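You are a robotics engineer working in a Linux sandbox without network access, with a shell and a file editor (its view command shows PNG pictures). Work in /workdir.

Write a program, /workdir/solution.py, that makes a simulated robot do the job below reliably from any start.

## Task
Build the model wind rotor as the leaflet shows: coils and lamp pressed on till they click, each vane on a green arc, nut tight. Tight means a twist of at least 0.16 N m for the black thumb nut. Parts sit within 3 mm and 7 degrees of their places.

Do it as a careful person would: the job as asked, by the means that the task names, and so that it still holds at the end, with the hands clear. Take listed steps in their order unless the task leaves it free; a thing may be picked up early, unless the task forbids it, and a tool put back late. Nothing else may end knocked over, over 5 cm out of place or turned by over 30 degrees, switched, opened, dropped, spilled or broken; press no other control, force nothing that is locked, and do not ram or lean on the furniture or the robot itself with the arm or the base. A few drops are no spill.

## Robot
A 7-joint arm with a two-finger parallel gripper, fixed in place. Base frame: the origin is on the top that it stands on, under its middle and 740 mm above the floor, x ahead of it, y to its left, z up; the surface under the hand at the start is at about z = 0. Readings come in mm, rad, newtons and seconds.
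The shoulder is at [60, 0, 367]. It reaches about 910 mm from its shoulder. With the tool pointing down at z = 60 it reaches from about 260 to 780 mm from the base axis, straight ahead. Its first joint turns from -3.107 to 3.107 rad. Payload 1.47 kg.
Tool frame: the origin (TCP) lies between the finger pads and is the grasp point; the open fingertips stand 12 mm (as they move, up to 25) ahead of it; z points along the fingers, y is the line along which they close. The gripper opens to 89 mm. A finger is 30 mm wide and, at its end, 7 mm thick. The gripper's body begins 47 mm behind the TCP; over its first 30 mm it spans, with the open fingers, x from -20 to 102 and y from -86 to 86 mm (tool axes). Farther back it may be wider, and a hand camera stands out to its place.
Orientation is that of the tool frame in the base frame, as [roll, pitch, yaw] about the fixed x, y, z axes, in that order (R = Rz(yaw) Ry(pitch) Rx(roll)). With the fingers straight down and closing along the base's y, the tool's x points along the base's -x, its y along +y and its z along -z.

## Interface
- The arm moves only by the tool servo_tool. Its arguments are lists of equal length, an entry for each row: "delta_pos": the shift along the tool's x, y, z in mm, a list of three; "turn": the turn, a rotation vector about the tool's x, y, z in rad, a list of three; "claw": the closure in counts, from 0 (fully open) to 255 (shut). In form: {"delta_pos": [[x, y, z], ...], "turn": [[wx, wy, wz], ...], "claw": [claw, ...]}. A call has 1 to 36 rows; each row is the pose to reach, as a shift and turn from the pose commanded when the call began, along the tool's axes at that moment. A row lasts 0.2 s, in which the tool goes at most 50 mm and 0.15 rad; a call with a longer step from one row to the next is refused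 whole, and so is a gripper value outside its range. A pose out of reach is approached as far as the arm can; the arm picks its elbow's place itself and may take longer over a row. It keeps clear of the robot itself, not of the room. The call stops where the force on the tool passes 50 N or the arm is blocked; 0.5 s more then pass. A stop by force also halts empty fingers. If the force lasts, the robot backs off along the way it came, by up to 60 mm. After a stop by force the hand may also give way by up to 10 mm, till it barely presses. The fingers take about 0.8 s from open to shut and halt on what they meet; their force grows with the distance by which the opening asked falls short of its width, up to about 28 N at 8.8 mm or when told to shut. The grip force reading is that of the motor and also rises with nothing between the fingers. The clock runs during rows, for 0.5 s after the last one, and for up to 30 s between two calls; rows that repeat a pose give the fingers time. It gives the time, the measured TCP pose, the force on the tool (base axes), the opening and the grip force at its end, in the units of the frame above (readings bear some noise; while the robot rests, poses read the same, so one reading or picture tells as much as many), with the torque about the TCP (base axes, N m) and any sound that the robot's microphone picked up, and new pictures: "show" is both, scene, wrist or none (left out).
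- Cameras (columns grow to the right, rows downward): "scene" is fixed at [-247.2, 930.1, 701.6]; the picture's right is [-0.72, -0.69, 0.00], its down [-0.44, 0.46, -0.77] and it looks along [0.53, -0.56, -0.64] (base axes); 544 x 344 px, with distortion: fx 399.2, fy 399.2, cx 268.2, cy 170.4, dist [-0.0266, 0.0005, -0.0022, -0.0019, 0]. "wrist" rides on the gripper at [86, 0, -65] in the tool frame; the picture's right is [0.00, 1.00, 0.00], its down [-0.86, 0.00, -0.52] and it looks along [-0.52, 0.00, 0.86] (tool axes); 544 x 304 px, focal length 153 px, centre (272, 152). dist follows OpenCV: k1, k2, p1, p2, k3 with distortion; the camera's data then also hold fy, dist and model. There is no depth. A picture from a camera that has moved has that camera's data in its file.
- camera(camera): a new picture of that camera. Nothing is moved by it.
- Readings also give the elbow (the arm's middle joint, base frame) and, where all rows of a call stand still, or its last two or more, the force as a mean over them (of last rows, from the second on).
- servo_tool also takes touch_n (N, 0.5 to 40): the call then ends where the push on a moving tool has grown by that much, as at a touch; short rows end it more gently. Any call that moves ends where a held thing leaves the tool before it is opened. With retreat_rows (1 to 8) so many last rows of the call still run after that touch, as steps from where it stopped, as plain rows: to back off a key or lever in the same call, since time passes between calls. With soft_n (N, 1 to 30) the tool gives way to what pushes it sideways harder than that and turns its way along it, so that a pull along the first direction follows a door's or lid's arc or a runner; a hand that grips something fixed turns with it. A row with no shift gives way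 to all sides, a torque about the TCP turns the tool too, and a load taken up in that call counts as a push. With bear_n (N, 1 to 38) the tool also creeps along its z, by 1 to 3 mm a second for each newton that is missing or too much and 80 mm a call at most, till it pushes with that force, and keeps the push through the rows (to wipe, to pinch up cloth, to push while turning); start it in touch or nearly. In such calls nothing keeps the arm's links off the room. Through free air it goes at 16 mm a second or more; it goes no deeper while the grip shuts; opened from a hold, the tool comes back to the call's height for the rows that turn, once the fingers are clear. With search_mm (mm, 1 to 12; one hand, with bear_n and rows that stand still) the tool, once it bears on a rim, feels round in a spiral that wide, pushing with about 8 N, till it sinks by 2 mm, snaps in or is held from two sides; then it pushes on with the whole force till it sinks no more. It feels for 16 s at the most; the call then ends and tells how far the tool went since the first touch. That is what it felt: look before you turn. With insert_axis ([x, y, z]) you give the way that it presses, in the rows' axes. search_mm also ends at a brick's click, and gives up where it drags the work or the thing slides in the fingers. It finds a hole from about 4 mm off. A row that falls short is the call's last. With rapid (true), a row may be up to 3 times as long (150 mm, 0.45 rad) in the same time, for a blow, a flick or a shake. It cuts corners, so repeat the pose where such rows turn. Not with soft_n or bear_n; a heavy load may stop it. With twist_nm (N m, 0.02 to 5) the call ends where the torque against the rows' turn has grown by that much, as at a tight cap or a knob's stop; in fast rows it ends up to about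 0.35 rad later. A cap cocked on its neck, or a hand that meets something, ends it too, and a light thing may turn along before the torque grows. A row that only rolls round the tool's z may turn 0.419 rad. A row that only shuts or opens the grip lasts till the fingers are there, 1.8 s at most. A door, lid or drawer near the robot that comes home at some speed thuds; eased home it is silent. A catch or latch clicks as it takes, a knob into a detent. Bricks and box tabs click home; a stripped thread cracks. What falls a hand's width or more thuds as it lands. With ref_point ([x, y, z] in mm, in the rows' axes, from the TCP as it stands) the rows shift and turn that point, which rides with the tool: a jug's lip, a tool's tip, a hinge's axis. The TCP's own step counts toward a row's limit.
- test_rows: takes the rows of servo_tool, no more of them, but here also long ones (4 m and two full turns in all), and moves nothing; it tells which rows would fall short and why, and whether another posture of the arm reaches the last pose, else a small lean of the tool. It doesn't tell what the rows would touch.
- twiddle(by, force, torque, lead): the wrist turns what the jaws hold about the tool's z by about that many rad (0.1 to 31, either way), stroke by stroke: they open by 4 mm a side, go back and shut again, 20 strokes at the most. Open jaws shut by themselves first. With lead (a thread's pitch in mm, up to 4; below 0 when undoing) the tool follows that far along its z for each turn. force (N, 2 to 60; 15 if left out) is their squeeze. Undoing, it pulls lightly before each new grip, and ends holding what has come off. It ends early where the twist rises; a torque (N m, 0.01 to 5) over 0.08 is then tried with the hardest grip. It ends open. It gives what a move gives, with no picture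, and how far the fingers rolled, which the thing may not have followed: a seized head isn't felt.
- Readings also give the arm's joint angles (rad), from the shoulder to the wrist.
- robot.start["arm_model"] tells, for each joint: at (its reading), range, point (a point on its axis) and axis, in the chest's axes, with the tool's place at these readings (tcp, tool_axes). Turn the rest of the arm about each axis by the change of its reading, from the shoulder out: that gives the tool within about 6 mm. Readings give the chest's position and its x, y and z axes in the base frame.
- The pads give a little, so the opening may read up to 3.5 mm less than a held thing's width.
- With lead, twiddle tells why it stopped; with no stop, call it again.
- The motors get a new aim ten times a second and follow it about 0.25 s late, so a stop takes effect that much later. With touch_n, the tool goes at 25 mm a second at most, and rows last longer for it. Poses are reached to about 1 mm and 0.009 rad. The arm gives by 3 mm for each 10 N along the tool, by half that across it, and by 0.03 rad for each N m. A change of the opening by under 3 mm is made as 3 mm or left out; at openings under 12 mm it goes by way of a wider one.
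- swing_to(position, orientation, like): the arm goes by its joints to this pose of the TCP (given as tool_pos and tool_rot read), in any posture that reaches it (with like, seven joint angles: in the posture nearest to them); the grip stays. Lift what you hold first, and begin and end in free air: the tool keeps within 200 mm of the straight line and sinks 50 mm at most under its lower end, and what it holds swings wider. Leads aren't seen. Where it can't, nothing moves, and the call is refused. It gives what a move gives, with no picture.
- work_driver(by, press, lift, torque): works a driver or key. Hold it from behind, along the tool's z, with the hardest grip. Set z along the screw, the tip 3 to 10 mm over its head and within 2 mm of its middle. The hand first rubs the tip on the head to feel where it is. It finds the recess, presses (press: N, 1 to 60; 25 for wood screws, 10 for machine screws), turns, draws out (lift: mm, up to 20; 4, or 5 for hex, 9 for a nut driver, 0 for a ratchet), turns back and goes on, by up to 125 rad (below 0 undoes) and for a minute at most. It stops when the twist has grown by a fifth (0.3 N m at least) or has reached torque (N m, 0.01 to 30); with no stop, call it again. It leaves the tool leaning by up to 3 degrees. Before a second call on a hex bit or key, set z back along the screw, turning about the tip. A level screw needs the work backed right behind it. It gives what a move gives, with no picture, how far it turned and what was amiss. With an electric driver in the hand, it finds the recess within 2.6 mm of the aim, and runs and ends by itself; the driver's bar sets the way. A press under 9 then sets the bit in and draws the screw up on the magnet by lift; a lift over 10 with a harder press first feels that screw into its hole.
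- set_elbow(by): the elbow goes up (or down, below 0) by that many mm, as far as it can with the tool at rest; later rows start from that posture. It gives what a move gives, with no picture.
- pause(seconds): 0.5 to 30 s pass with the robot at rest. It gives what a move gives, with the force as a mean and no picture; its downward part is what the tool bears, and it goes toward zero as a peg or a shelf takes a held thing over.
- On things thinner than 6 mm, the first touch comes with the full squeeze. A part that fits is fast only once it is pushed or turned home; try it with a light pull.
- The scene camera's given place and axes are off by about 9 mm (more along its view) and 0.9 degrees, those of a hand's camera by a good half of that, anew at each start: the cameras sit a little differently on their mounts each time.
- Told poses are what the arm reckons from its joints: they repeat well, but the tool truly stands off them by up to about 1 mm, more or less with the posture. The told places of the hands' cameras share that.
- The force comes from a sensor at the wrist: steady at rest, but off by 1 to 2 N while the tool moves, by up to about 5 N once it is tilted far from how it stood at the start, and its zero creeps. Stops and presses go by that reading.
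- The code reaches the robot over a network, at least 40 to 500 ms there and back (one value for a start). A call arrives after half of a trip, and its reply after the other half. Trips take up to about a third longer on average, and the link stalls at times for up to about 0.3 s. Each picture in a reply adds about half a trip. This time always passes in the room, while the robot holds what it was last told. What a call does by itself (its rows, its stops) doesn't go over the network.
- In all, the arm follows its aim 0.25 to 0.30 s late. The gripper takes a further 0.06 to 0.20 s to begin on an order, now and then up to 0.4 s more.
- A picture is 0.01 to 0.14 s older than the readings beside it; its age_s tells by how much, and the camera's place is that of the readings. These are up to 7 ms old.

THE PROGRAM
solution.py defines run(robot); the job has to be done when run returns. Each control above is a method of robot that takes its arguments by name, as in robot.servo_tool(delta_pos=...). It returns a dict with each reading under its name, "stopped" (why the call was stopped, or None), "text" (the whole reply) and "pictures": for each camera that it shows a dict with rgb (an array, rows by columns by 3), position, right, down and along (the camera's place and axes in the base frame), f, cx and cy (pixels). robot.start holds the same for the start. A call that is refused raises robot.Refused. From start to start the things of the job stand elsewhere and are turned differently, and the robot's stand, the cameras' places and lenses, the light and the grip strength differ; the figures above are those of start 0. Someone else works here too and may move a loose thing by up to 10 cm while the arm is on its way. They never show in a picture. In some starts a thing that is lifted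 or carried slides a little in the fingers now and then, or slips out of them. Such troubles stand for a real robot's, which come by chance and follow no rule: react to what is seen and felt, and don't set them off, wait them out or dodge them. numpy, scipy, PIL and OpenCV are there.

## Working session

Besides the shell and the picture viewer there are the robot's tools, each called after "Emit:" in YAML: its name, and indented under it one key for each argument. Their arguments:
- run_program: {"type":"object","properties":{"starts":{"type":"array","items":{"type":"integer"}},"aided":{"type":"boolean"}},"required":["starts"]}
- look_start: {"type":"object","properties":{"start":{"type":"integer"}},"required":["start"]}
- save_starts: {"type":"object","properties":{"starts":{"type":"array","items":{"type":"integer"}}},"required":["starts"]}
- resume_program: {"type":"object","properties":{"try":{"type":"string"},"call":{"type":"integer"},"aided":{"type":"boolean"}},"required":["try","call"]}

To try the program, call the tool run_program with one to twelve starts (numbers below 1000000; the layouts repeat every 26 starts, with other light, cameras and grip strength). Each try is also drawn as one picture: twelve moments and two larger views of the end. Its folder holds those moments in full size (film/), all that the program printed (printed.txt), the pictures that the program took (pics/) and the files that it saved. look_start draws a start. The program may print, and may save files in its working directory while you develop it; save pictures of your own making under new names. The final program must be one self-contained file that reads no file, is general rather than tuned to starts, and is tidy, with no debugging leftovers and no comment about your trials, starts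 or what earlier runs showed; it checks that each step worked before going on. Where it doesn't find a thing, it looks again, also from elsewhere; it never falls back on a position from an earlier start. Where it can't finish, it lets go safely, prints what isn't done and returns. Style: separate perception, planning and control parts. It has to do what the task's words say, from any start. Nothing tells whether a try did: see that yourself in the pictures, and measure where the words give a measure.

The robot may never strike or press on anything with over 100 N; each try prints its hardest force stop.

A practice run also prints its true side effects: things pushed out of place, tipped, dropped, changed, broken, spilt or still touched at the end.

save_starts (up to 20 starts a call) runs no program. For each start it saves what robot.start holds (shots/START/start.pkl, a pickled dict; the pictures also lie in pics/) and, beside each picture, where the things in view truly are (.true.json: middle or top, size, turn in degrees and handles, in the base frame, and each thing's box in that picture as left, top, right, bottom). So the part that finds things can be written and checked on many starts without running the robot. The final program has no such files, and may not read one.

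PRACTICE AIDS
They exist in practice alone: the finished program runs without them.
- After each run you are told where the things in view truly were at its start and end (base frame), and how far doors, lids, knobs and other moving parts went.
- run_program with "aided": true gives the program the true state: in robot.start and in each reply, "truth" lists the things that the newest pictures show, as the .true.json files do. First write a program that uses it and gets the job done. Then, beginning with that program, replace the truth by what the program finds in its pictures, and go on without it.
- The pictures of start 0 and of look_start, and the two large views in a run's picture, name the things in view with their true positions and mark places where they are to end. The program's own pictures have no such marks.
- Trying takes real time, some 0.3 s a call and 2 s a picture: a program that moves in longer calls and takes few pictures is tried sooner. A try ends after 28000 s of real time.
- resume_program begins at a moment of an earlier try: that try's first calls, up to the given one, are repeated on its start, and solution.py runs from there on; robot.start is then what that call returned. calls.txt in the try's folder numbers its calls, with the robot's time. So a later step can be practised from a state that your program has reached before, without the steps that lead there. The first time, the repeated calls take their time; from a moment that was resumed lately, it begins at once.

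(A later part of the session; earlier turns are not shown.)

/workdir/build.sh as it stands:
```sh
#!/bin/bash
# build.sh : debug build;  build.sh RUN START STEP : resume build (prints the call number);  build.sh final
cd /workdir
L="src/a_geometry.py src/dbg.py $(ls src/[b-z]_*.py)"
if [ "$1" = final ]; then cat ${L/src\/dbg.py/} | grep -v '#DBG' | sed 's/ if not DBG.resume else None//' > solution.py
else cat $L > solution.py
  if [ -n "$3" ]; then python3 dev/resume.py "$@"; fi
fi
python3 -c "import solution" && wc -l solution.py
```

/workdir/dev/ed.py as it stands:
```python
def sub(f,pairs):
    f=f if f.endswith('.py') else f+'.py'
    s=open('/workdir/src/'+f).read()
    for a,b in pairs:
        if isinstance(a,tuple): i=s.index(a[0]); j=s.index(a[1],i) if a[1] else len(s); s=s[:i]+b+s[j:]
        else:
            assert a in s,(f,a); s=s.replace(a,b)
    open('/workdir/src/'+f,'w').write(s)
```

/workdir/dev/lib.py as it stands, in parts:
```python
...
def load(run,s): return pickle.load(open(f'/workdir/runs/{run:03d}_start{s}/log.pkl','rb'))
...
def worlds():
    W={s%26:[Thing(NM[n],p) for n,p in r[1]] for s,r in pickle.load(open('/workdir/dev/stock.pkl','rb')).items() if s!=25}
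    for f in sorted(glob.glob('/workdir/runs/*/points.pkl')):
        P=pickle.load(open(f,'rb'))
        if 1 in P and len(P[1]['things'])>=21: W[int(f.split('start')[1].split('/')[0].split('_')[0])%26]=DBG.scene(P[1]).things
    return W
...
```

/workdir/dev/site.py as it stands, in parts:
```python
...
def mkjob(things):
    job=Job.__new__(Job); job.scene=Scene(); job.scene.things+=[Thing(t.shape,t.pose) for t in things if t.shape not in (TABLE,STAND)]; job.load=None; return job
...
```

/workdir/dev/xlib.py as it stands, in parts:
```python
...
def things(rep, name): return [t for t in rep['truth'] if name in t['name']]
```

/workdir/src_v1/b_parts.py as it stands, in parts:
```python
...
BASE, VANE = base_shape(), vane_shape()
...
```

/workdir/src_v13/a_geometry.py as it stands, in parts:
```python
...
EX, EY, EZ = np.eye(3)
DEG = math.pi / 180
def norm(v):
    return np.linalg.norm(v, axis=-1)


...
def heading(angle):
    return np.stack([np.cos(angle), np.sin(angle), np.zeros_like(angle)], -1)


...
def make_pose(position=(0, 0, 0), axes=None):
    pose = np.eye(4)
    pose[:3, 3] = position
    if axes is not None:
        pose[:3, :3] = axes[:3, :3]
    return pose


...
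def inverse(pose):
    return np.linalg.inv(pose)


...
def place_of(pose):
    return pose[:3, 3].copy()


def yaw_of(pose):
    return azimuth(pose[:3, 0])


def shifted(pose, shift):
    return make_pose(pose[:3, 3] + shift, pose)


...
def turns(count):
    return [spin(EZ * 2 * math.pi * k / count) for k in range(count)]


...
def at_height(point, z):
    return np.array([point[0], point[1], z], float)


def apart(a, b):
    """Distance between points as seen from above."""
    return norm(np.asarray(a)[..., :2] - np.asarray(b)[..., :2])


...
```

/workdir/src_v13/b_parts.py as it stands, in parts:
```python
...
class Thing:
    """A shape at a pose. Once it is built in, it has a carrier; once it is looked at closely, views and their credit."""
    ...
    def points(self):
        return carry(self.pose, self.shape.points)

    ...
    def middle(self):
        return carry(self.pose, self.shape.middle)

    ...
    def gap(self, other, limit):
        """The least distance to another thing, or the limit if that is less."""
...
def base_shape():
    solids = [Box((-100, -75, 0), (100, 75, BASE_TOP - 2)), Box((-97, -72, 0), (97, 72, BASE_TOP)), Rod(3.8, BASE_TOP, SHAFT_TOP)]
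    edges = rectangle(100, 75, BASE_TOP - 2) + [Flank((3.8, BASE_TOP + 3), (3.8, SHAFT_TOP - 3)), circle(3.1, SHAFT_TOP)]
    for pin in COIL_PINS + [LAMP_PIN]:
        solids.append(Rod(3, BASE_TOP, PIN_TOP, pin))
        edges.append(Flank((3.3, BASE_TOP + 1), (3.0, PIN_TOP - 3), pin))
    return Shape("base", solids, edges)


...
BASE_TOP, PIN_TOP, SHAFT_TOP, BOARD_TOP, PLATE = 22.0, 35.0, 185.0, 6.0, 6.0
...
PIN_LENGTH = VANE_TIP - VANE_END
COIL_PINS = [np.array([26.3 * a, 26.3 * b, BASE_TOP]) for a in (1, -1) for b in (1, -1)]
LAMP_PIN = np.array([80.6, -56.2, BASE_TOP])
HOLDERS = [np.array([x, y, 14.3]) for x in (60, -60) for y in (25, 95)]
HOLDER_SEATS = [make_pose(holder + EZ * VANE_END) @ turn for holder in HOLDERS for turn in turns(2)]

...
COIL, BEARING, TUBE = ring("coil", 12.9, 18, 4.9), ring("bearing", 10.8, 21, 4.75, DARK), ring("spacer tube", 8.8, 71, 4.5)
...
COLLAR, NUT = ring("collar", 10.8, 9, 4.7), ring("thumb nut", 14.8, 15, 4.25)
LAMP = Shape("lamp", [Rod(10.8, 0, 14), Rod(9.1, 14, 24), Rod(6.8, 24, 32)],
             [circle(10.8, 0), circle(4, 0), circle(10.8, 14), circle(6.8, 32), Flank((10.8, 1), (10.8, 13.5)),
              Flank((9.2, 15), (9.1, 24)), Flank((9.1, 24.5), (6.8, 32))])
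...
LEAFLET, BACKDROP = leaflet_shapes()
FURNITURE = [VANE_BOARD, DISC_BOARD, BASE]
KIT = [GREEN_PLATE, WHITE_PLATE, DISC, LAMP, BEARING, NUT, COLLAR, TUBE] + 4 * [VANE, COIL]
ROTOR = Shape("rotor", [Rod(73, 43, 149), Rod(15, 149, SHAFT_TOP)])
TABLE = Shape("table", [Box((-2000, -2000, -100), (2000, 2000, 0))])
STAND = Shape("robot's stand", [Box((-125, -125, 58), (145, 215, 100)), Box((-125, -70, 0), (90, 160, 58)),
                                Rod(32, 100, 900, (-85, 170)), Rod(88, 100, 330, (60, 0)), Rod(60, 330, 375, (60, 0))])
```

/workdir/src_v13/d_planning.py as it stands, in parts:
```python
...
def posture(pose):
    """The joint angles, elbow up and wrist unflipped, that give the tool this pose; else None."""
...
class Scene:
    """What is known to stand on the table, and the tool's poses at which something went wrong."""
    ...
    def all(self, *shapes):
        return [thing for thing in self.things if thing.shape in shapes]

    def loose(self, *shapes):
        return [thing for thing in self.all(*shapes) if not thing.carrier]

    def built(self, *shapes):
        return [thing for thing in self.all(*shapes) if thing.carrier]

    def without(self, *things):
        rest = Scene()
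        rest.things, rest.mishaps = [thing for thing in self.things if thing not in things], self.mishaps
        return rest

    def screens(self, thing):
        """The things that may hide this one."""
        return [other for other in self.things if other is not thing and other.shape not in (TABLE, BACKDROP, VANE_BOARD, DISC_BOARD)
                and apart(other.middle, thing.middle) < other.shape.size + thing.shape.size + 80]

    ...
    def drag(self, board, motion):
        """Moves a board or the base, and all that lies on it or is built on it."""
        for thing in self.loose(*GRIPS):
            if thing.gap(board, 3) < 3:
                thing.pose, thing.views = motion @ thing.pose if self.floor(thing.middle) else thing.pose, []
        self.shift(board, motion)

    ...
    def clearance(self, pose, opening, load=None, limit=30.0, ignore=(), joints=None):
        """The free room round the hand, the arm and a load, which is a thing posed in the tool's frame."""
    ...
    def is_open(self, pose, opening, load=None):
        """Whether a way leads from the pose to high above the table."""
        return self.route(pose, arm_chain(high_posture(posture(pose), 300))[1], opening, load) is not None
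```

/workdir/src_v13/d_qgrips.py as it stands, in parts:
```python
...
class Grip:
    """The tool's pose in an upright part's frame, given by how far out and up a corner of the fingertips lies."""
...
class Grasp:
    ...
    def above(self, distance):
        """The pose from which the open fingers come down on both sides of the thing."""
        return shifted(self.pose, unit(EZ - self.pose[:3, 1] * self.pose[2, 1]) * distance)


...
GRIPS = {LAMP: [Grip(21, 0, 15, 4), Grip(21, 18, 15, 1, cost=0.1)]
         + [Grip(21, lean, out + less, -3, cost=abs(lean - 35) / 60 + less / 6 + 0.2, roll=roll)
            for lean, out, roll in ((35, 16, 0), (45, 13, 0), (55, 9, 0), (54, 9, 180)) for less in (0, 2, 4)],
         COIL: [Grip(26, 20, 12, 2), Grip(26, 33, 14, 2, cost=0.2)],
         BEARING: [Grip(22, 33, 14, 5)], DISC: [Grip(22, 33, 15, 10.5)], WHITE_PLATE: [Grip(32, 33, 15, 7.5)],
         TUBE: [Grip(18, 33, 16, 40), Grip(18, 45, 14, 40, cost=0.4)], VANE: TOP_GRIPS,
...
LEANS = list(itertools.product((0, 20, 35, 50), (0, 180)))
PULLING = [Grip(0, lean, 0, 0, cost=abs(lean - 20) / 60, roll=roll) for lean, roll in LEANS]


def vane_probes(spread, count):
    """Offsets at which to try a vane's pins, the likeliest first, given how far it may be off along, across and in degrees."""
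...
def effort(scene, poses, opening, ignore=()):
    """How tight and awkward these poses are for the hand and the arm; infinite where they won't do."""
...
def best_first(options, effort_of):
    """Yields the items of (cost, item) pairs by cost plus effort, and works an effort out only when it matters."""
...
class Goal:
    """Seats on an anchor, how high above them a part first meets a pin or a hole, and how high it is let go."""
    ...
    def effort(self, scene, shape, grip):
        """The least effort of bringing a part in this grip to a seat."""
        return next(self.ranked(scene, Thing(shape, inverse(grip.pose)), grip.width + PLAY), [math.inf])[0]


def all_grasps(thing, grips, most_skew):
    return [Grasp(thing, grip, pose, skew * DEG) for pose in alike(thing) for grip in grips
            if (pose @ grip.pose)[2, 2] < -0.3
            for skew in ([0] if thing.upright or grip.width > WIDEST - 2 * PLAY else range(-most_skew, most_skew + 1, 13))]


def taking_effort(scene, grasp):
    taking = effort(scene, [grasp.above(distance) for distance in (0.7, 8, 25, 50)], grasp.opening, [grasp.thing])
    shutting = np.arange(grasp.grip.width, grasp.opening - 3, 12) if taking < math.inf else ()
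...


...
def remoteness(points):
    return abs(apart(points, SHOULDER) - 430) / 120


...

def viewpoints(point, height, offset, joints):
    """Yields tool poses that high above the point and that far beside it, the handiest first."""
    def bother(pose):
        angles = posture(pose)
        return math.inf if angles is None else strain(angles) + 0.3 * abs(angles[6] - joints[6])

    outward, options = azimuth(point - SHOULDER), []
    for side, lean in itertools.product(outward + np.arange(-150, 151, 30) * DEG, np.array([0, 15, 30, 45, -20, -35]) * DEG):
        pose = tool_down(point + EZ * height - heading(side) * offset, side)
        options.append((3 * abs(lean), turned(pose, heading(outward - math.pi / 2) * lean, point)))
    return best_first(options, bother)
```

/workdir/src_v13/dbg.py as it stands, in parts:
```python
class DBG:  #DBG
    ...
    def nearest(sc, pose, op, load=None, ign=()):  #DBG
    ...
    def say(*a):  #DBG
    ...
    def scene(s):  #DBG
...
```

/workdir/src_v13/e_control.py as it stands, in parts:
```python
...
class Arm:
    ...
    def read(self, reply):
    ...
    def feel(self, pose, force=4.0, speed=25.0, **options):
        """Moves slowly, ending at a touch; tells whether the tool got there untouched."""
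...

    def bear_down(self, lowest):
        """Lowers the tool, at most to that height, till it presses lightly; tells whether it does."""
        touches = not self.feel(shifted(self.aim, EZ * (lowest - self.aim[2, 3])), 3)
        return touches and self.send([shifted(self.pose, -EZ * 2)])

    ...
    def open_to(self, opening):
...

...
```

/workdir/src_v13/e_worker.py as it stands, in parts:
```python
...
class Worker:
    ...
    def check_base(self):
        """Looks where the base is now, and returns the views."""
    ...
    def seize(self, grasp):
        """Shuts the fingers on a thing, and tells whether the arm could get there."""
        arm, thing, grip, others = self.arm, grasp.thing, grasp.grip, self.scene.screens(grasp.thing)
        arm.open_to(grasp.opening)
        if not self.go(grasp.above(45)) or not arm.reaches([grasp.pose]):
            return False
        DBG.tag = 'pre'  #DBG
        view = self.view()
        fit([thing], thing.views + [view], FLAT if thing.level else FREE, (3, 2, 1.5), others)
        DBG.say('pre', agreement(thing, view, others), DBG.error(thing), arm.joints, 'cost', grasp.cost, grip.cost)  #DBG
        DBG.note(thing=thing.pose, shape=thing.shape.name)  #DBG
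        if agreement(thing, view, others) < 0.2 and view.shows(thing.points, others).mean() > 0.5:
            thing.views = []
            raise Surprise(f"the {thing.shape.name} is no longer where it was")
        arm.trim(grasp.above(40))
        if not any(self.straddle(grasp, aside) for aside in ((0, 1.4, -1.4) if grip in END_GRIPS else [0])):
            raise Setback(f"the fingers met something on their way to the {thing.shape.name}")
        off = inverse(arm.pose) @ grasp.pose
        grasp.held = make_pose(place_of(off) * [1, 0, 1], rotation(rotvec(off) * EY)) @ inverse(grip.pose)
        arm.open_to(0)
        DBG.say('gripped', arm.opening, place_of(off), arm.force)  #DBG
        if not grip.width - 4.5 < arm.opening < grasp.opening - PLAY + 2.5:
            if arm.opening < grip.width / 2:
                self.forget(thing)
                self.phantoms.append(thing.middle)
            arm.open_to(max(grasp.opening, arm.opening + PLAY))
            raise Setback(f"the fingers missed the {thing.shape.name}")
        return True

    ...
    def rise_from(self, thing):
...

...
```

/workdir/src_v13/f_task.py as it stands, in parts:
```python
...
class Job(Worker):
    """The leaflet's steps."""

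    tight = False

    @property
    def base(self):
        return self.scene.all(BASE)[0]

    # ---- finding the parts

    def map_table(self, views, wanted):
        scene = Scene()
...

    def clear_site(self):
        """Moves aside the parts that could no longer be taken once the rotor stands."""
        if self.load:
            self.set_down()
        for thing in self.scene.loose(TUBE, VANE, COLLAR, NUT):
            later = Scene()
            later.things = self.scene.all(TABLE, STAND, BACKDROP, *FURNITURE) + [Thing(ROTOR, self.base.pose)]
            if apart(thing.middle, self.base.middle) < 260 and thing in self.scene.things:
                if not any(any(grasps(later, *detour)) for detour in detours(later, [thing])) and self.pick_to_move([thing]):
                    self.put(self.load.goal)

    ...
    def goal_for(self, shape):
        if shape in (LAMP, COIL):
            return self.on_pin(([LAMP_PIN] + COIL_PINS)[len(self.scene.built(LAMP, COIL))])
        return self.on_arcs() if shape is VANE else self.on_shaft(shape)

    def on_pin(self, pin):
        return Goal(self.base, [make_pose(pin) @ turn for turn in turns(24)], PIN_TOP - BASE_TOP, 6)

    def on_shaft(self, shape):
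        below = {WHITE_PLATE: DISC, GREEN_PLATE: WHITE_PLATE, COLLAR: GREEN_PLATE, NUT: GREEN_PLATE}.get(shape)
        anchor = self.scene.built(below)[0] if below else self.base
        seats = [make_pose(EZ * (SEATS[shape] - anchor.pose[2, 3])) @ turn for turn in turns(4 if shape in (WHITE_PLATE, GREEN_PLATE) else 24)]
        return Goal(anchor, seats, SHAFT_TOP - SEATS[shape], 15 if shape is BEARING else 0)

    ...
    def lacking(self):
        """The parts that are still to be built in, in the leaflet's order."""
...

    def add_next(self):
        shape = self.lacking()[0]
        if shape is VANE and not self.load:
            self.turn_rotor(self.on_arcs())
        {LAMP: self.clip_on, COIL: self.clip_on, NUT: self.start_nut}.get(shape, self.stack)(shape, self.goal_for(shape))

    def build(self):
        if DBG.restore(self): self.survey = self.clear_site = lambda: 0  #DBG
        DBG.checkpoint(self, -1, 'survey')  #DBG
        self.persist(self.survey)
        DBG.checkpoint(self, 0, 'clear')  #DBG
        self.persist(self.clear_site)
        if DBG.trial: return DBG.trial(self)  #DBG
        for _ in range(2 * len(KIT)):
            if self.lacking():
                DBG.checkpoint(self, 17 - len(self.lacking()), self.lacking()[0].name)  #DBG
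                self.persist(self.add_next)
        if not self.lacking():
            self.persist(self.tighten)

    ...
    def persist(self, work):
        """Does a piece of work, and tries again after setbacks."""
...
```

```bash
cd /workdir && cat dev/lib.py | head -60; cat > /tmp/a.py <<'E'
exec(open('/workdir/dev/lib.py').read())
import pickle
np.set_printoptions(linewidth=200,suppress=True,precision=1)
W=worlds()
for f in 'moved1','moved2':
    for k,pose,e in pickle.load(open(f'/workdir/dev/{f}.pkl','rb')):
        if max(e)>1.3:
            b=[t for t in W[k] if t.shape is BASE][0]
            print(k,b.middle[:2].round(),pose[:2,3].round(),round(yaw_of(pose)/DEG),np.array(e))
E
OMP_NUM_THREADS=1 python3 /tmp/a.py
```

```text
import pickle,sys,glob,time
sys.path.insert(0,'/workdir/dev')
_f=['a_geometry','dbg']+sorted(g[13:-3] for g in glob.glob('/workdir/src/[b-z]_*.py'))
for _n in _f: exec(compile(open(f'/workdir/src/{_n}.py').read(),f'/workdir/src/{_n}.py','exec'))
def load(run,s): return pickle.load(open(f'/workdir/runs/{run:03d}_start{s}/log.pkl','rb'))
def sheet(ims,n,name='a'):
    ims=list(ims)
    while len(ims)%n: ims.append(ims[0]*0)
    cv2.imwrite(f'/workdir/v/{name}.png',np.vstack([np.hstack(ims[i:i+n]) for i in range(0,len(ims),n)])[...,::-1])
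def swivel(q):
    e,w,T=arm_chain(q); a=unit(w-SHOULDER); up=unit(EZ-a*a[2]); e=e-SHOULDER
    return math.atan2(e@np.cross(a,up),e@up)
SETS=[(11,s) for s in (2,6,16,25)]+[(12,s) for s in (26,27,29,31,34,37,38,43)]
SH=dict(base=BASE,bearing=BEARING,magnet=DISC,white=WHITE_PLATE,green=GREEN_PLATE,tube=TUBE,collar=COLLAR,coil=COIL,nut=NUT,lamp=LAMP); SH['rotor vane']=VANE; SH['vane board']=VANE_BOARD
def shape_of(name):
    for k,s in SH.items():
        if k in name: return s
def getviews(run,s):
    L=load(run,s); cam=Camera(L[0],L[0]['pose']); V=[]
    for i,l in enumerate(L):
        v=View(cam,l,l['opening']); v.tag=l['tag']; v.truth=l['truth']; v.i=i; V.append(v)
    return cam,V
def truths(V):
    T={}
    for v in V:
        for t in v.truth or []: T.setdefault((t['name'],tuple(t['centre'])),t)
    return list(T.values())
def flat_thing(t): return Thing(shape_of(t['name']),flat_pose(at_height(t['centre'],t['foot_top_z'][0]),t['yaw']*DEG))
def crop(v,thing,size=200,label='',dots=True,pad=5,others=(),gamma=.7):
    u=v.project(carry(thing.pose,thing.shape.points)); lo,hi=u.min(0).clip(0,544)-pad,u.max(0).clip(0,[544,304])+pad; c=(lo+hi)/2; s=size/(hi-lo).max()
    im=cv2.warpAffine(v.rgb,np.array([[s,0,size/2-s*c[0]],[0,s,size/2-s*c[1]]]),(size,size),flags=cv2.INTER_CUBIC)
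    im=(255*(im.clip(0,255)/255.)**gamma).astype('u1')
    if dots:
        for p in v.project(v.outline(thing,others)[0]):
            x,y=np.round((p-c)*s+size/2).astype(int)
            if 0<=x<size and 0<=y<size: im[y:y+1+(size>250),x:x+1+(size>250)]=(255,0,255)
    cv2.putText(im,label,(2,12),0,.4,(255,255,0)); return im
NM={v.name:v for v in list(globals().values()) if isinstance(v,Shape)}
def worlds():
    W={s%26:[Thing(NM[n],p) for n,p in r[1]] for s,r in pickle.load(open('/workdir/dev/stock.pkl','rb')).items() if s!=25}
    for f in sorted(glob.glob('/workdir/runs/*/points.pkl')):
        P=pickle.load(open(f,'rb'))
        if 1 in P and len(P[1]['things'])>=21: W[int(f.split('start')[1].split('/')[0].split('_')[0])%26]=DBG.scene(P[1]).things
    return W
def points(run,s): return pickle.load(open(f'/workdir/runs/{run:03d}_start{s}/points.pkl','rb'))
13 [305.  76.] [228. 116.] 168 [0.5 inf 0.1 0.1 0.1 0.1 0.4 0.4 0.5 0. ]
25 [ 266. -157.] [ 219. -119.] -100 [0.2 1.  0.1 0.1 0.1 0.1 inf inf inf 0. ]
19 [ 309. -171.] [ 237. -111.] -32 [0.2 0.9 0.1 0.1 0.1 0.1 0.7 0.6 inf 0. ]
19 [ 309. -171.] [ 221. -143.] -38 [0.2 0.5 0.1 0.1 0.1 0.1 0.4 0.4 inf 0. ]
25 [ 266. -157.] [219. -81.] -96 [0.2 1.  0.1 0.1 0.1 0.1 1.  1.3 inf 0. ]
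1 [309.  13.] [234.  68.] 55 [0.2 inf 0.1 0.1 0.1 0.1 0.5 0.5 0.7 0. ]
11 [ 313. -180.] [ 254. -129.] -153 [inf 1.  0.1 0.1 0.1 0.1 0.4 0.4 inf 0. ]
25 [ 266. -157.] [210. -81.] -95 [0.2 1.  0.1 0.1 0.1 0.1 1.7 inf inf 0. ]
5 [299.  41.] [231. -15.] 89 [0.2 0.5 0.1 0.1 0.1 0.1 0.7 0.7 2.9 0. ]
1 [309.  13.] [229.  28.] 52 [0.2 inf 0.1 0.1 0.1 0.1 0.7 0.7 2.9 0. ]
4 [ 322. -172.] [ 248. -151.] -31 [0.2 0.6 0.1 0.1 0.1 0.1 0.4 0.4 inf 0. ]
1 [309.  13.] [236.  46.] 53 [0.2 inf 0.1 0.1 0.1 0.1 0.6 0.6 1.8 0. ]
13 [305.  76.] [226.  90.] 180 [inf 1.  0.1 0.1 0.1 0.1 0.5 0.5 0.7 0. ]
13 [305.  76.] [218. 100.] 175 [inf 1.2 0.1 0.1 0.1 0.1 0.5 0.5 0.7 0. ]
1 [309.  13.] [238.  75.] 67 [0.2 inf 0.1 0.1 0.1 0.1 0.4 0.4 0.7 0. ]
5 [299.  41.] [221.  62.] 87 [0.2 1.  0.1 0.1 0.1 0.1 0.7 0.7 2.9 0. ]
10 [274. 132.] [194. 123.] -93 [inf inf 0.1 0.1 0.1 0.1 0.6 0.6 1.8 0. ]
19 [ 309. -171.] [ 251. -125.] -38 [0.2 0.6 0.1 0.1 0.1 0.1 0.4 0.4 inf 0. ]
5 [299.  41.] [212.   3.] 87 [0.2 0.9 0.1 0.1 0.1 0.1 0.9 0.9 inf 0.1]
25 [ 266. -157.] [ 192. -113.] -94 [0.2 inf 0.1 0.1 0.1 0.1 inf inf inf 0. ]
24 [ 337. -115.] [269. -96.] -52 [0.2 1.  0.1 0.1 0.1 0.1 0.4 0.4 inf 0. ]
10 [274. 132.] [208. 123.] -80 [0.5 inf 0.1 0.1 0.1 0.1 0.5 0.5 0.7 0. ]
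25 [ 266. -157.] [204. -94.] -84 [0.2 inf 0.1 0.1 0.1 0.1 inf inf inf 0. ]
1 [309.  13.] [238. -14.] 56 [0.2 1.1 0.1 0.1 0.1 0.1 0.6 0.6 1.8 0. ]
5 [299.  41.] [244.  -2.] 95 [0.2 0.5 0.1 0.1 0.1 0.1 0.5 0.5 1.8 0. ]
```

```bash
cd /workdir && cat > /tmp/a.py <<'E'
exec(open('/workdir/dev/site.py').read().split("if __name__")[0])
import pickle
np.set_printoptions(linewidth=200,suppress=True,precision=2)
W=worlds()
for f in 'moved1','moved2':
    for k,pose,e in pickle.load(open(f'/workdir/dev/{f}.pkl','rb')):
        if e[8]==math.inf and k in (24,11,4,19):
            job=mkjob(W[k]); job.base.pose=pose; sc=job.scene.without(*job.scene.loose(*KIT))
            g=GRIPS[NUT][0]
            print(k,pose[:2,3],'leaflet',sc.all(LEAFLET)[0].pose[:2,3],yaw_of(sc.all(LEAFLET)[0].pose)/DEG)
            for t in turns(6):
                end=pose@make_pose(EZ*170)@t@g.pose
                q=posture(end)
                print('  ',q, None if q is None else (sc.clearance(end,40),sc.clearance(shifted(end,EZ*25),40),DBG.nearest(sc,end,40),sc.is_open(shifted(end,EZ*25),40,Thing(NUT,inverse(g.pose)))))
E
OMP_NUM_THREADS=1 python3 /tmp/a.py | cut -c1-220 | head -40; cat src/dbg.py
```

```text
19 [ 236.89 -111.42] leaflet [ 409.1  -281.65] -134.82056284145142
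   [-0.56 -0.83  0.    3.09  0.    0.88 -0.  ] (np.float64(-32.648283960021665), np.float64(-41.952371461720716), 'arm -33', False)
   [-0.56 -0.83  0.    3.09  0.    0.88 -1.05] (np.float64(-32.64828396002181), np.float64(-41.95237146172072), 'arm -33', False)
   [-0.56 -0.83  0.    3.09  0.    0.88 -2.1 ] (np.float64(-32.64828396002173), np.float64(-41.95237146172072), 'arm -33', False)
   None None
   [-0.56 -0.83  0.    3.09  0.    0.88  2.09] (np.float64(-32.64828396002167), np.float64(-41.95237146172067), 'arm -33', False)
   [-0.56 -0.83  0.    3.09  0.    0.88  1.05] (np.float64(-32.64828396002171), np.float64(-41.952371461720745), 'arm -33', False)
19 [ 220.53 -143.03] leaflet [ 409.1  -281.65] -134.82056284145142
   [-0.73 -0.79  0.    3.07  0.    0.86 -0.06] (np.float64(-31.170014413316323), np.float64(-48.83366880236172), 'arm -31', False)
   [-0.73 -0.79  0.    3.07  0.    0.86 -1.11] (np.float64(-31.17001441331636), np.float64(-48.83366880236169), 'arm -31', False)
   [-0.73 -0.79  0.    3.07  0.    0.86 -2.15] (np.float64(-31.170014413316338), np.float64(-48.83366880236169), 'arm -31', False)
   None None
   [-0.73 -0.79  0.    3.07  0.    0.86  2.03] (np.float64(-31.17001441331628), np.float64(-48.83366880236169), 'arm -31', False)
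   [-0.73 -0.79  0.    3.07  0.    0.86  0.99] (np.float64(-31.170014413316288), np.float64(-48.83366880236168), 'arm -31', False)
11 [ 254.13 -128.76] leaflet [ 408.13 -281.59] -134.78760808521335
   [-0.59 -0.68  0.    3.02 -0.    0.8   2.09] (np.float64(-3.3117807580055114), np.float64(-20.688364079970114), 'arm -3', True)
   [-0.59 -0.68  0.    3.02 -0.    0.8   1.04] (np.float64(-3.311780758005625), np.float64(-20.688364079970142), 'arm -3', True)
   [-0.59 -0.68  0.    3.02 -0.    0.8  -0.  ] (np.float64(-3.311780758005611), np.float64(-20.688364079970135), 'arm -3', True)
   [-0.59 -0.68  0.    3.02 -0.    0.8  -1.05] (np.float64(-3.311780758005625), np.float64(-20.688364079970142), 'arm -3', True)
   [-0.59 -0.68  0.    3.02 -0.    0.8  -2.1 ] (np.float64(-3.311780758005625), np.float64(-20.688364079970192), 'arm -3', True)
   None None
4 [ 247.76 -150.69] leaflet [ 409.73 -281.52] -135.15778065844208
   [-0.68 -0.63  0.    3.    0.    0.78 -0.13] (np.float64(7.147607688501566), np.float64(-12.652789138730881), 'arm 7', True)
   [-0.68 -0.63  0.    3.    0.    0.78 -1.18] (np.float64(7.147607688501509), np.float64(-12.65278913873091), 'arm 7', True)
   [-0.68 -0.63  0.    3.    0.    0.78 -2.22] (np.float64(7.147607688501537), np.float64(-12.652789138730938), 'arm 7', True)
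   None None
   [-0.68 -0.63  0.    3.    0.    0.78  1.97] (np.float64(7.147607688501637), np.float64(-12.652789138730924), 'arm 7', True)
   [-0.68 -0.63  0.    3.    0.    0.78  0.92] (np.float64(7.147607688501566), np.float64(-12.652789138730896), 'arm 7', True)
19 [ 250.99 -124.57] leaflet [ 409.1  -281.65] -134.82056284145142
   [-0.58 -0.71  0.    3.03  0.    0.81  0.08] (np.float64(-9.743363526319598), np.float64(-26.024652902873072), 'arm -10', False)
   [-0.58 -0.71  0.    3.03  0.    0.81 -0.96] (np.float64(-9.743363526319598), np.float64(-26.024652902873115), 'arm -10', False)
   [-0.58 -0.71  0.    3.03  0.    0.81 -2.01] (np.float64(-9.743363526319655), np.float64(-26.024652902873164), 'arm -10', False)
   None None
   [-0.58 -0.71  0.    3.03  0.    0.81  2.18] (np.float64(-9.74336352631964), np.float64(-26.0246529028731), 'arm -10', False)
   [-0.58 -0.71  0.    3.03  0.    0.81  1.13] (np.float64(-9.743363526319598), np.float64(-26.024652902873093), 'arm -10', False)
24 [268.65 -96.43] leaflet [ 443.01 -246.6 ] -135.11069741606377
   [-0.43 -0.7   0.    3.03 -0.    0.81  0.47] (np.float64(2.374904667691908), np.float64(-8.86172757376498), 'arm 2', True)
   [-0.43 -0.7   0.    3.03 -0.    0.81 -0.57] (np.float64(2.3749046676918084), np.float64(-8.861727573765023), 'arm 2', True)
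   [-0.43 -0.7   0.    3.03 -0.    0.81 -1.62] (np.float64(2.3749046676918795), np.float64(-8.86172757376498), 'arm 2', True)
   [-0.43 -0.7   0.    3.03 -0.    0.81 -2.67] (np.float64(2.374904667691851), np.float64(-8.861727573765009), 'arm 2', True)


class DBG:  #DBG
    trial = None  #DBG
    log, tag, time, truth, stock, resume, points, lines = [], '', 0, None, [], None, {}, []  #DBG
    @staticmethod  #DBG
    def reply(r):  #DBG
        keys = ('time', 'tool_', 'ft_', 'torque', 'opening', 'gripper_f', 'joint', 'elbow', 'chest', 'mean f', 'stops so', 'hardest press')  #DBG
        DBG.time = r.get('time', 0)  #DBG
        if DBG.time > 4000 or DBG.points and DBG.time > DBG.points[list(DBG.points)[-1]]['time'] + 1300: raise RuntimeError('CAP')  #DBG
        extra = [l[:330] for l in r.get('text', '').split('\n') if l and not l.startswith(keys) and 'as was asked' not in l]  #DBG
        if extra: DBG.say('    >', extra)  #DBG
    @staticmethod  #DBG
    def picture(arm, r):  #DBG
        pic = dict(r['pictures']['wrist']); DBG.truth = r.get('truth')  #DBG
        pic.update(tag=DBG.tag, pose=arm.pose, q=arm.joints, opening=arm.opening, truth=r.get('truth'), time=DBG.time, step=max(DBG.points, default=0)); DBG.log.append(pic)  #DBG
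    @staticmethod  #DBG
    def note(**k):  #DBG
        if DBG.log: DBG.log[-1].update(k)  #DBG
    @staticmethod  #DBG
    def error(thing):  #DBG
        key = {'vane': 'rotor vane', 'white plate': 'white', 'green plate': 'green'}.get(thing.shape.name, thing.shape.name)  #DBG
        t = min([t for t in DBG.truth or [] if key in t['name']], key=lambda t: norm(thing.middle - t['centre']), default=None)  #DBG
        if not t: return ''  #DBG
        per = {'vane': 180, 'base': 360, 'white plate': 90, 'green plate': 90, 'magnet disc': 90}.get(thing.shape.name)  #DBG
        return 'ERR%s' % np.round(thing.middle - t['centre'], 1) + (' yaw %.1f' % wrap(yaw_of(thing.pose) / DEG - t['yaw'], per) if per else '') + ' tilt %d' % t['tilt']  #DBG
    @staticmethod  #DBG
    def nearest(sc, pose, op, load=None, ign=()):  #DBG
        if posture(pose) is None: return 'ik'  #DBG
        bodies = [Thing(hand_shape(round(op)), pose)] + ([Thing(load.shape, pose @ load.pose)] if load else [])  #DBG
        g = min((h.gap(t, 30), h.shape.name[:1] + '-' + t.shape.name[:6]) for t in sc.things if t not in ign for h in bodies); c = sc.clearance(pose, op, load, 30, ign)  #DBG
        return 'ok' if c >= 30 else 'arm %.0f' % c if c < g[0] - .1 and g[0] > 0 else '%s %.1f' % (g[1], g[0])  #DBG
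    @staticmethod  #DBG
    def why(sc, a, b, op, load):  #DBG
        return [([int(p[2, 3]) for _, p in sc.exits(x, op, load)] or [DBG.nearest(sc, p, op, load) for p in column(x, (0, 23, 45, 90))], posture(x)) for x in (a, b)]  #DBG
    @staticmethod  #DBG
    def say(*a):  #DBG
        DBG.lines.append(' '.join(' '.join(str(np.round(x, 2) if isinstance(x, (float, np.floating)) else np.round(x, 1) if isinstance(x, np.ndarray) else x).split()) for x in (DBG.time, '#%d' % (len(DBG.log) - 1)) + a))  #DBG
    @staticmethod  #DBG
    def checkpoint(job, k, name):  #DBG
        import copy; DBG.say('=====', k, name)  #DBG
        DBG.points[k] = copy.deepcopy(dict(step=k, time=DBG.time, camera=vars(job.camera), claw=job.arm.claw, aim=job.arm.aim, things=[dict(pose=t.pose, shape=t.shape.name, carrier=t.carrier and job.scene.things.index(t.carrier)) for t in job.scene.things[2:]]))  #DBG
    @staticmethod  #DBG
    def restore(job):  #DBG
        s = DBG.resume  #DBG
        if not s: return 0  #DBG
        job.camera = Camera.__new__(Camera); vars(job.camera).update(s['camera']); job.arm.claw, job.arm.aim = s['claw'], s['aim']  #DBG
        job.scene = DBG.scene(s)  #DBG
        return s['step']  #DBG
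    @staticmethod  #DBG
    def scene(s):  #DBG
        scene = Scene(); names = {v.name: v for v in list(globals().values()) if isinstance(v, Shape)}  #DBG
        scene.things += [Thing(names[t['shape']], t['pose']) for t in s['things']]  #DBG
        for a, t in zip(scene.things[2:], s['things']): a.carrier = scene.all(BASE)[0] if t.get('built_in') else t.get('carrier') and scene.things[t['carrier']]  #DBG
        return scene  #DBG
    @staticmethod  #DBG
    def save():  #DBG
        import pickle; pickle.dump(DBG.log, open('log.pkl', 'wb')); pickle.dump(DBG.points, open('points.pkl', 'wb')); open('say.txt', 'w').write('\n'.join(DBG.lines) + '\n')  #DBG
np.set_printoptions(precision=2, suppress=True, linewidth=170)  #DBG
def wrap(angle, period=2 * math.pi): return (angle + period / 2) % period - period / 2  #DBG
def angle_between(a, b): return math.acos(np.clip(unit(a) @ unit(b), -1, 1))  #DBG
```

```bash
cd /workdir && cat > /tmp/e.py <<'E'
exec(open('/workdir/dev/ed.py').read())
sub('d_planning.py',[('''    def screens(self, thing):''','''    def bare(self):
        """The scene with no parts in it, and no mishaps."""
        rest = Scene()
        rest.things = self.all(TABLE, STAND, BACKDROP, *FURNITURE)
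        return rest

    def screens(self, thing):''')])
sub('d_qgrips.py',[('''PULLING = [Grip(0, lean, 0, 0, cost=abs(lean - 20) / 60, roll=roll) for lean, roll in LEANS]
''','''PULLING = [Grip(0, lean, 0, 0, cost=abs(lean - 20) / 60, roll=roll) for lean, roll in LEANS]
SHAFT_GRIPS = [Grip(8, lean, max(4, 15 - lean / 2), SHAFT_TOP - 13, side=side, cost=lean / 40, roll=roll)
               for lean, roll in LEANS for side in (0, 30, 60)]
'''),
('''def viewpoints(point''','''def shiftings(scene, base, goals):
    """Yields (grasp on the shaft, shift) for moving the base, if one of these (shape, goal) is hard to reach as it stands."""
    def placing(shift):
        base.pose = shifted(base.pose, shift)
        most = max(min(grip.cost + goal.effort(scene.bare(), shape, grip) for grip in GRIPS[shape]) for shape, goal in goals)
        base.pose = shifted(base.pose, -shift)
        return most

    def gain(shift):
        way = [Thing(BASE, shifted(base.pose, shift * share)) for share in np.linspace(0.1, 1, 10)]
        most = placing(shift) if all(body.gap(other, 5) > least for body in way for other, least in gaps.items()) else math.inf
        return most if most + 1 < now else math.inf

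    now = placing(np.zeros(3))
    if now < 2.5:
        return
    gaps = {other: base.gap(other, 5) - 0.7 for other in scene.things[1:] if other is not base and not other.carrier}
    shifts = [heading(angle) * length for angle in np.arange(0, 360, 20) * DEG for length in (25, 44, 75)]
    for shift in itertools.islice(best_first([((norm(shift) / 55) ** 3 + remoteness(base.middle + shift), shift) for shift in shifts], gain), 2):
        def moving(grasp):
            way = [shifted(grasp.above(height), shift * share) for share in (0.5, 1) for height in (0, 30)]
            return taking_effort(scene, grasp) + effort(scene, way, grasp.opening, [base] + scene.built(*KIT))

        options = best_first([(grasp.cost, grasp) for grasp in all_grasps(base, SHAFT_GRIPS, 0)], moving)
        yield from ((grasp, shift) for grasp in itertools.islice(options, 4))


def viewpoints(point''')])
sub('e_worker.py',[('''            if arm.opening < grip.width / 2:
''','''            if arm.opening < grip.width / 2 and thing.shape in KIT:
''')])
sub('e_control.py',[('''(lowest - self.aim[2, 3])), 3)''','''(lowest - self.aim[2, 3])), 3, 10)''')])
sub('f_task.py',[('''    tight = False
''','''    tight, site = False, np.zeros(3)
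'''),
('''    def clear_site(self):''','''    def site_base(self):
        """Moves the base a little by its shaft, if it has come to stand where its pins or the nut's seat are hard to reach."""
        arm, base, done = self.arm, self.base, len(self.scene.built(LAMP, COIL))
        if self.load or apart(self.site, base.middle) < 10:
            return
        goals = [(COIL if k else LAMP, self.on_pin(k)) for k in range(done, len(PINS))] + [(NUT, self.on_shaft(NUT))]
        for grasp, shift in shiftings(self.scene, base, goals):
            if self.seize(grasp):
                start = arm.pose
                if arm.feel(shifted(start, EZ * 7), 20, 10):
                    DBG.say('base lifted', shift, arm.force, arm.opening, start[:3, 2])  #DBG
                    arm.feel(shifted(arm.aim, shift), 6)
                arm.feel(make_pose(at_height(place_of(arm.pose), start[2, 3]), start), 20, 10)
                DBG.say('base moved', place_of(arm.pose) - place_of(start), arm.force, arm.opening)  #DBG
                self.scene.drag(base, make_pose(at_height(place_of(arm.pose) - place_of(start), 0)))
                arm.open_to(grasp.opening)
                self.rise_from(base)
                self.check_base()
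                break
        self.site = base.middle

    def clear_site(self):'''),
('''            later = Scene()
            later.things = self.scene.all(TABLE, STAND, BACKDROP, *FURNITURE) + [Thing(ROTOR, self.base.pose)]
''','''            later = self.scene.bare()
            later.things.append(Thing(ROTOR, self.base.pose))
'''),
('''self.on_pin(([LAMP_PIN] + COIL_PINS)[len(self.scene.built(LAMP, COIL))])''','''self.on_pin(len(self.scene.built(LAMP, COIL)))'''),
('''    def on_pin(self, pin):
        return Goal(self.base, [make_pose(pin) @''','''    def on_pin(self, index):
        return Goal(self.base, [make_pose(PINS[index]) @'''),
('''        anchor = self.scene.built(below)[0] if below else self.base
''','''        anchor = next(iter(self.scene.built(below)), self.base)
'''),
('''        shape = self.lacking()[0]
        if shape is VANE''','''        shape = self.lacking()[0]
        self.site_base()
        if shape is VANE'''),
('''        self.persist(self.clear_site)
''','''        self.persist(self.site_base)
        self.persist(self.clear_site)
'''),
])
sub('b_parts.py',[('''COIL_PINS = [np.array([26.3 * a, 26.3 * b, BASE_TOP]) for a in (1, -1) for b in (1, -1)]
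LAMP_PIN = np.array([80.6, -56.2, BASE_TOP])
''','''LAMP_PIN = np.array([80.6, -56.2, BASE_TOP])
PINS = [LAMP_PIN] + [np.array([26.3 * a, 26.3 * b, BASE_TOP]) for a in (1, -1) for b in (1, -1)]
'''),('for pin in COIL_PINS + [LAMP_PIN]:','for pin in PINS:')])
E
python3 /tmp/e.py; grep -n "COIL_PINS\|LAMP_PIN" src/*.py dev/*.py | cut -c1-160; ./build.sh; cat dev/mock.py | head -70
```

```text
src/b_parts.py:214:LAMP_PIN = np.array([80.6, -56.2, BASE_TOP])
src/b_parts.py:215:PINS = [LAMP_PIN] + [np.array([26.3 * a, 26.3 * b, BASE_TOP]) for a in (1, -1) for b in (1, -1)]
dev/last_debug_solution.py:386:    for pin in COIL_PINS + [LAMP_PIN]:
dev/last_debug_solution.py:456:COIL_PINS = [np.array([26.3 * a, 26.3 * b, BASE_TOP]) for a in (1, -1) for b in (1, -1)]
dev/last_debug_solution.py:457:LAMP_PIN = np.array([80.6, -56.2, BASE_TOP])
dev/last_debug_solution.py:2458:            return self.on_pin(([LAMP_PIN] + COIL_PINS)[len(self.scene.built(LAMP, COIL))])
dev/presses.py:5:    sc.things.append(Thing(LAMP, base.pose @ make_pose(LAMP_PIN))); out = []
dev/presses.py:6:    for pin in COIL_PINS:
dev/site.py:7:    out.append(least(LAMP,job.on_pin(LAMP_PIN)))
dev/site.py:8:    out.append(max(least(COIL,job.on_pin(p)) for p in COIL_PINS))
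2702 solution.py
import os
# flow/planning test with a kinematic stand-in for the robot and perception stubbed out
exec(open('/workdir/dev/lib.py').read())
NM={v.name:v for v in list(globals().values()) if isinstance(v,Shape)}
class Mock:
    class Refused(Exception): pass
    def __init__(s):
        st=pickle.load(open('/workdir/shots/0/start.pkl','rb')); s.start=st; s.T=make_pose(st['tool_pos'],Rotation.from_euler('xyz',st['tool_rot']).as_matrix()); s.o=89; s.t=0; s.n=0
        s.pic=st['pictures']['wrist']; s.mount=inverse(s.T)@told_pose(s.pic); s.w=0
    def rep(s,text=''):
        s.n+=1; q=posture(s.T)
        return {'time':round(s.t,1),'tool_pos':place_of(s.T),'tool_rot':Rotation.from_matrix(s.T[:3,:3]).as_euler('xyz'),'ft_force':[0,0,0],'torque':[0,0,0],'opening':s.o,'joint angles':np.zeros(7) if q is None else q,'text':text,'stopped':None}
    def servo_tool(s,delta_pos,turn,claw,**k):
        if sys._getframe(5).f_code.co_name=='start_nut' and k.get('touch_n')==3 and delta_pos[-1][2]<-3: return s.rep()
        s.T=s.T@make_pose(delta_pos[-1],rotation(turn[-1])); s.t+=.2*len(claw)+.8
        f=sys._getframe(); 
        while f and f.f_code.co_name not in('seize','press'): f=f.f_back
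        if claw[-1]<255: s.w=0
        elif f and f.f_code.co_name=='seize': s.w=f.f_locals['grip'].width
        s.o=max(s.w,90*(1-claw[-1]/255)); return s.rep('heard: snap' if f and f.f_code.co_name=='press' else '')
    def test_rows(s,**k): return {}
    def twiddle(s,**k): s.T=shifted(s.T,-EZ*6); return dict(s.rep(),stopped='torque asked',**{'fingers rolled':40})
    def pause(s,**k): return s.rep()
    def swing_to(s,position,orientation,like): s.T=make_pose(position,Rotation.from_euler('xyz',orientation).as_matrix()); s.t+=2; return s.rep()
    def camera(s,camera):
        P=s.T@s.mount; return {'pictures':{'wrist':dict(s.pic,position=P[:3,3],right=P[:3,0],down=P[:3,1],along=P[:3,2])}}
Arm.bear_down=lambda s,z: True
def fit(*a,**k): pass
def agreement(*a): return .8
def credit(*a): return .8
def calibrate(*a): return True
def face_base(*a): pass
def held_pose(h,*a): return h.pose
def take_white(*a): pass
def hanging_vane(h,*a): return h.pose
def settle(shape,poses,*a,**k): return .8,Thing(shape,poses[0])
def close_fit(thing,*a): return (.8 if thing in sys._getframe(2).f_locals["scene"].things else .6),Thing(thing.shape,thing.pose)
def candidates(*a): return []
def track(*a): return None
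def rotor_turn(*a): return np.eye(4)
def find_leaflet(v,sc): return [t for t in WORLD if t.shape is LEAFLET][0]
def take_stock(v,sc,w,*a): sc.things+=[Thing(t.shape,t.pose) for t in WORLD if t.shape in w and not sc.all(t.shape)]
def one(s):
    global WORLD
    import signal; signal.signal(signal.SIGALRM,lambda *a:(_ for _ in ()).throw(TimeoutError())); signal.alarm(int(os.environ.get("T",150)))
    WORLD=W[s]; DBG.lines.clear(); DBG.log.clear(); m=Mock(); t=time.time(); DBG.save=lambda:0
    import io,contextlib; o=io.StringIO()
    with contextlib.redirect_stdout(o):
        try: run(m)
        except TimeoutError: print('TIMEOUT')
    pickle.dump(DBG.points,open(f'/tmp/mock{s}.pkl','wb')); DBG.points={}
    signal.alarm(0); open(f'/tmp/mock{s}.txt','w').write('\n'.join(DBG.lines))
    print(s,'cpu %.0f sim %.0f calls %d pics %d noroute %d'%(time.time()-t,m.t,m.n,len(DBG.log),sum('no route' in l for l in DBG.lines)),' | '.join(o.getvalue().split('\n'))[:300],flush=True)
W=worlds()
if __name__=='__main__':
    from multiprocessing import Pool
    with Pool(2) as p: p.map(one,[int(a) for a in sys.argv[1:]] or sorted(W),1)
```

```bash
cd /workdir && cat > /tmp/e.py <<'E'
exec(open('/workdir/dev/ed.py').read())
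sub('d_qgrips.py',[('''        base.pose = shifted(base.pose, shift)
''','''        scene.shift(base, make_pose(shift))
'''),('''        base.pose = shifted(base.pose, -shift)
''','''        scene.shift(base, make_pose(-shift))
''')])
sub('b_parts.py',[('''LAMP_PIN = np.array([80.6, -56.2, BASE_TOP])
PINS = [LAMP_PIN] + [np.array([26.3 * a, 26.3 * b, BASE_TOP]) for a in (1, -1) for b in (1, -1)]
''','''PINS = [np.array([x, y, BASE_TOP]) for x, y in [(80.6, -56.2), *itertools.product((26.3, -26.3), repeat=2)]]  # the lamp's first
''')])
E
python3 /tmp/e.py; grep -n "LAMP_PIN" src/*.py; cat > dev/site2.py <<'E'
exec(open('/workdir/dev/lib.py').read())
np.set_printoptions(linewidth=200,suppress=True,precision=1)
def mkjob(things):
    job=Job.__new__(Job); job.scene=Scene(); job.scene.things+=[Thing(t.shape,t.pose) for t in things if t.shape not in (TABLE,STAND)]; job.load=None; return job
W=worlds()
cases=[(k,pose) for f in ('moved1','moved2') for k,pose,e in pickle.load(open(f'/workdir/dev/{f}.pkl','rb')) if max(e)>1.6]+[(215,None)]
def one(c):
    k,pose=c
    job=mkjob(W[k] if pose is not None else DBG.scene(points(40,215)[1]).things)
    if pose is not None: job.base.pose=pose
    goals=[(COIL if k else LAMP,job.on_pin(k)) for k in range(5)]+[(NUT,job.on_shaft(NUT))]
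    t=time.time(); r=next(shiftings(job.scene,job.base,goals),None)
    print(k,job.base.middle[:2].round(),'%.0fs'%(time.time()-t),r and (r[1],round(norm(r[1])),'lean',round(math.degrees(math.acos(-r[0].pose[2,2]))),posture(r[0].pose)),flush=True)
from multiprocessing import Pool
with Pool(2) as p: p.map(one,cases,1)
E
OMP_NUM_THREADS=1 timeout 560 python3 dev/site2.py
```

```text
13 [228. 116.] 35s (array([25.,  0.,  0.]), 25, 'lean', 20, array([ 0.7, -0.4,  0. ,  2.8, -0.1,  1.1, -0.1]))
25 [ 219. -119.] 59s (array([70.5, 25.7,  0. ]), 75, 'lean', 20, array([-0.7, -0.5,  0. ,  2.8,  0. ,  1.1,  0. ]))
19 [ 237. -111.] 51s (array([ 33.7, -28.3,   0. ]), 44, 'lean', 20, array([-0.6, -0.4,  0. ,  2.8, -0. ,  1.1, -0. ]))
19 [ 221. -143.] 54s (array([ 41.3, -15. ,   0. ]), 44, 'lean', 20, array([-0.7, -0.4,  0. ,  2.8, -0. ,  1.1, -0. ]))
25 [219. -81.] 36s (array([ 70.5, -25.7,   0. ]), 75, 'lean', 20, array([-0.4, -0.6,  0. ,  2.9, -0.1,  1.1, -0.2]))
1 [234.  68.] 25s (array([25.,  0.,  0.]), 25, 'lean', 20, array([ 0.4, -0.5,  0. ,  2.9, -0. ,  1.1, -0. ]))
11 [ 254. -129.] 37s (array([ 19.2, -16.1,   0. ]), 25, 'lean', 20, array([-0.6, -0.3,  0. ,  2.7, -0. ,  1.1, -0. ]))
25 [210. -81.] 33s (array([ 70.5, -25.7,   0. ]), 75, 'lean', 20, array([-0.2, -0.7,  0. ,  3. , -0.2,  1.1, -0.5]))
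5 [231. -15.] 46s (array([25.,  0.,  0.]), 25, 'lean', 20, array([-0.1, -0.6,  0. ,  2.9, -0. ,  1.2, -0. ]))
1 [229.  28.] 41s (array([23.5,  8.6,  0. ]), 25, 'lean', 20, array([ 0.2, -0.6,  0. ,  2.9, -0.1,  1.2, -0.1]))
1 [236.  46.] 41s (array([19.2, 16.1,  0. ]), 25, 'lean', 20, array([ 0.3, -0.5,  0. ,  2.9, -0. ,  1.1, -0.1]))
4 [ 248. -151.] 51s (array([23.5, -8.6,  0. ]), 25, 'lean', 20, array([-0.6, -0.3,  0. ,  2.7, -0. ,  1.1, -0.1]))
13 [218. 100.] 25s (array([25.,  0.,  0.]), 25, 'lean', 20, array([ 0.5, -0.5,  0. ,  2.9,  0. ,  1.1,  0.1]))
13 [226.  90.] 30s (array([23.5,  8.6,  0. ]), 25, 'lean', 20, array([ 0.5, -0.5,  0. ,  2.9, -0. ,  1.1, -0. ]))
1 [238.  75.] 34s (array([23.5, -8.6,  0. ]), 25, 'lean', 20, array([ 0.3, -0.5,  0. ,  2.9,  0.1,  1.1,  0.2]))
10 [194. 123.] 19s (array([25.,  0.,  0.]), 25, 'lean', 20, array([ 0.7, -0.5,  0. ,  2.9,  0.1,  1.1,  0.2]))
5 [221.  62.] 83s (array([23.5,  8.6,  0. ]), 25, 'lean', 20, array([ 0.4, -0.6,  0. ,  2.9, -0. ,  1.1, -0.1]))
19 [ 251. -125.] 47s (array([ 19.2, -16.1,   0. ]), 25, 'lean', 20, array([-0.6, -0.3,  0. ,  2.7,  0. ,  1.1,  0. ]))
25 [ 192. -113.] 44s None
5 [212.   3.] 61s (array([44.,  0.,  0.]), 44, 'lean', 20, array([-0. , -0.7,  0. ,  3. ,  0. ,  1.2,  0. ]))
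10 [208. 123.] 18s (array([23.5,  8.6,  0. ]), 25, 'lean', 20, array([ 0.7, -0.5,  0. ,  2.9,  0. ,  1.1,  0. ]))
25 [204. -94.] 33s (array([75.,  0.,  0.]), 75, 'lean', 20, array([-0.2, -0.8,  0. ,  3. , -0.3,  1.1, -0.7]))
1 [238. -14.] 1s None
5 [244.  -2.] 2s None
24 [269. -96.] 57s (array([ 19.2, -16.1,   0. ]), 25, 'lean', 20, array([-0.4, -0.3,  0. ,  2.7, -0. ,  1.1, -0. ]))
215 [236.  67.] 24s (array([23.5, -8.6,  0. ]), 25, 'lean', 20, array([ 0.3, -0.5,  0. ,  2.9,  0.1,  1.1,  0.1]))
```

```bash
cd /workdir && cat > /tmp/e.py <<'E'
exec(open('/workdir/dev/ed.py').read())
sub('d_qgrips.py',[('''    for shift in itertools.islice(best_first([((norm(shift) / 55) ** 3 + remoteness(base.middle + shift), shift) for shift in shifts], gain), 2):
''','''    costs = [2 * (norm(shift) > 50) + 2 * remoteness(base.middle + shift) for shift in shifts]
    for shift in itertools.islice(best_first(zip(costs, shifts), gain), 2):
''')])
E
python3 /tmp/e.py; cat dev/resume.py; ./build.sh 040 215 0; ls runs | tail -9
```

```text
import sys,pickle,base64
run,start,step=map(int,sys.argv[1:4]); d=f'/workdir/runs/{run:03d}_start{start}'
s=pickle.load(open(d+'/points.pkl','rb'))[step]
calls=[l.split() for l in open(d+'/calls.txt')]
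print('resume',d,[c[:1]+c[3:] for c in calls if abs(float(c[1])-s['time'])<0.06])
open('/workdir/solution.py','a').write("\nimport pickle,base64\nDBG.resume=pickle.loads(base64.b64decode(%r))\n"%base64.b64encode(pickle.dumps(s)))
resume /workdir/runs/040_start215 [['144', 'swing_to']]
2705 solution.py
039_start6
040_start208
040_start209
040_start211
040_start213
040_start215
040_start216
040_start218
040_start222
```

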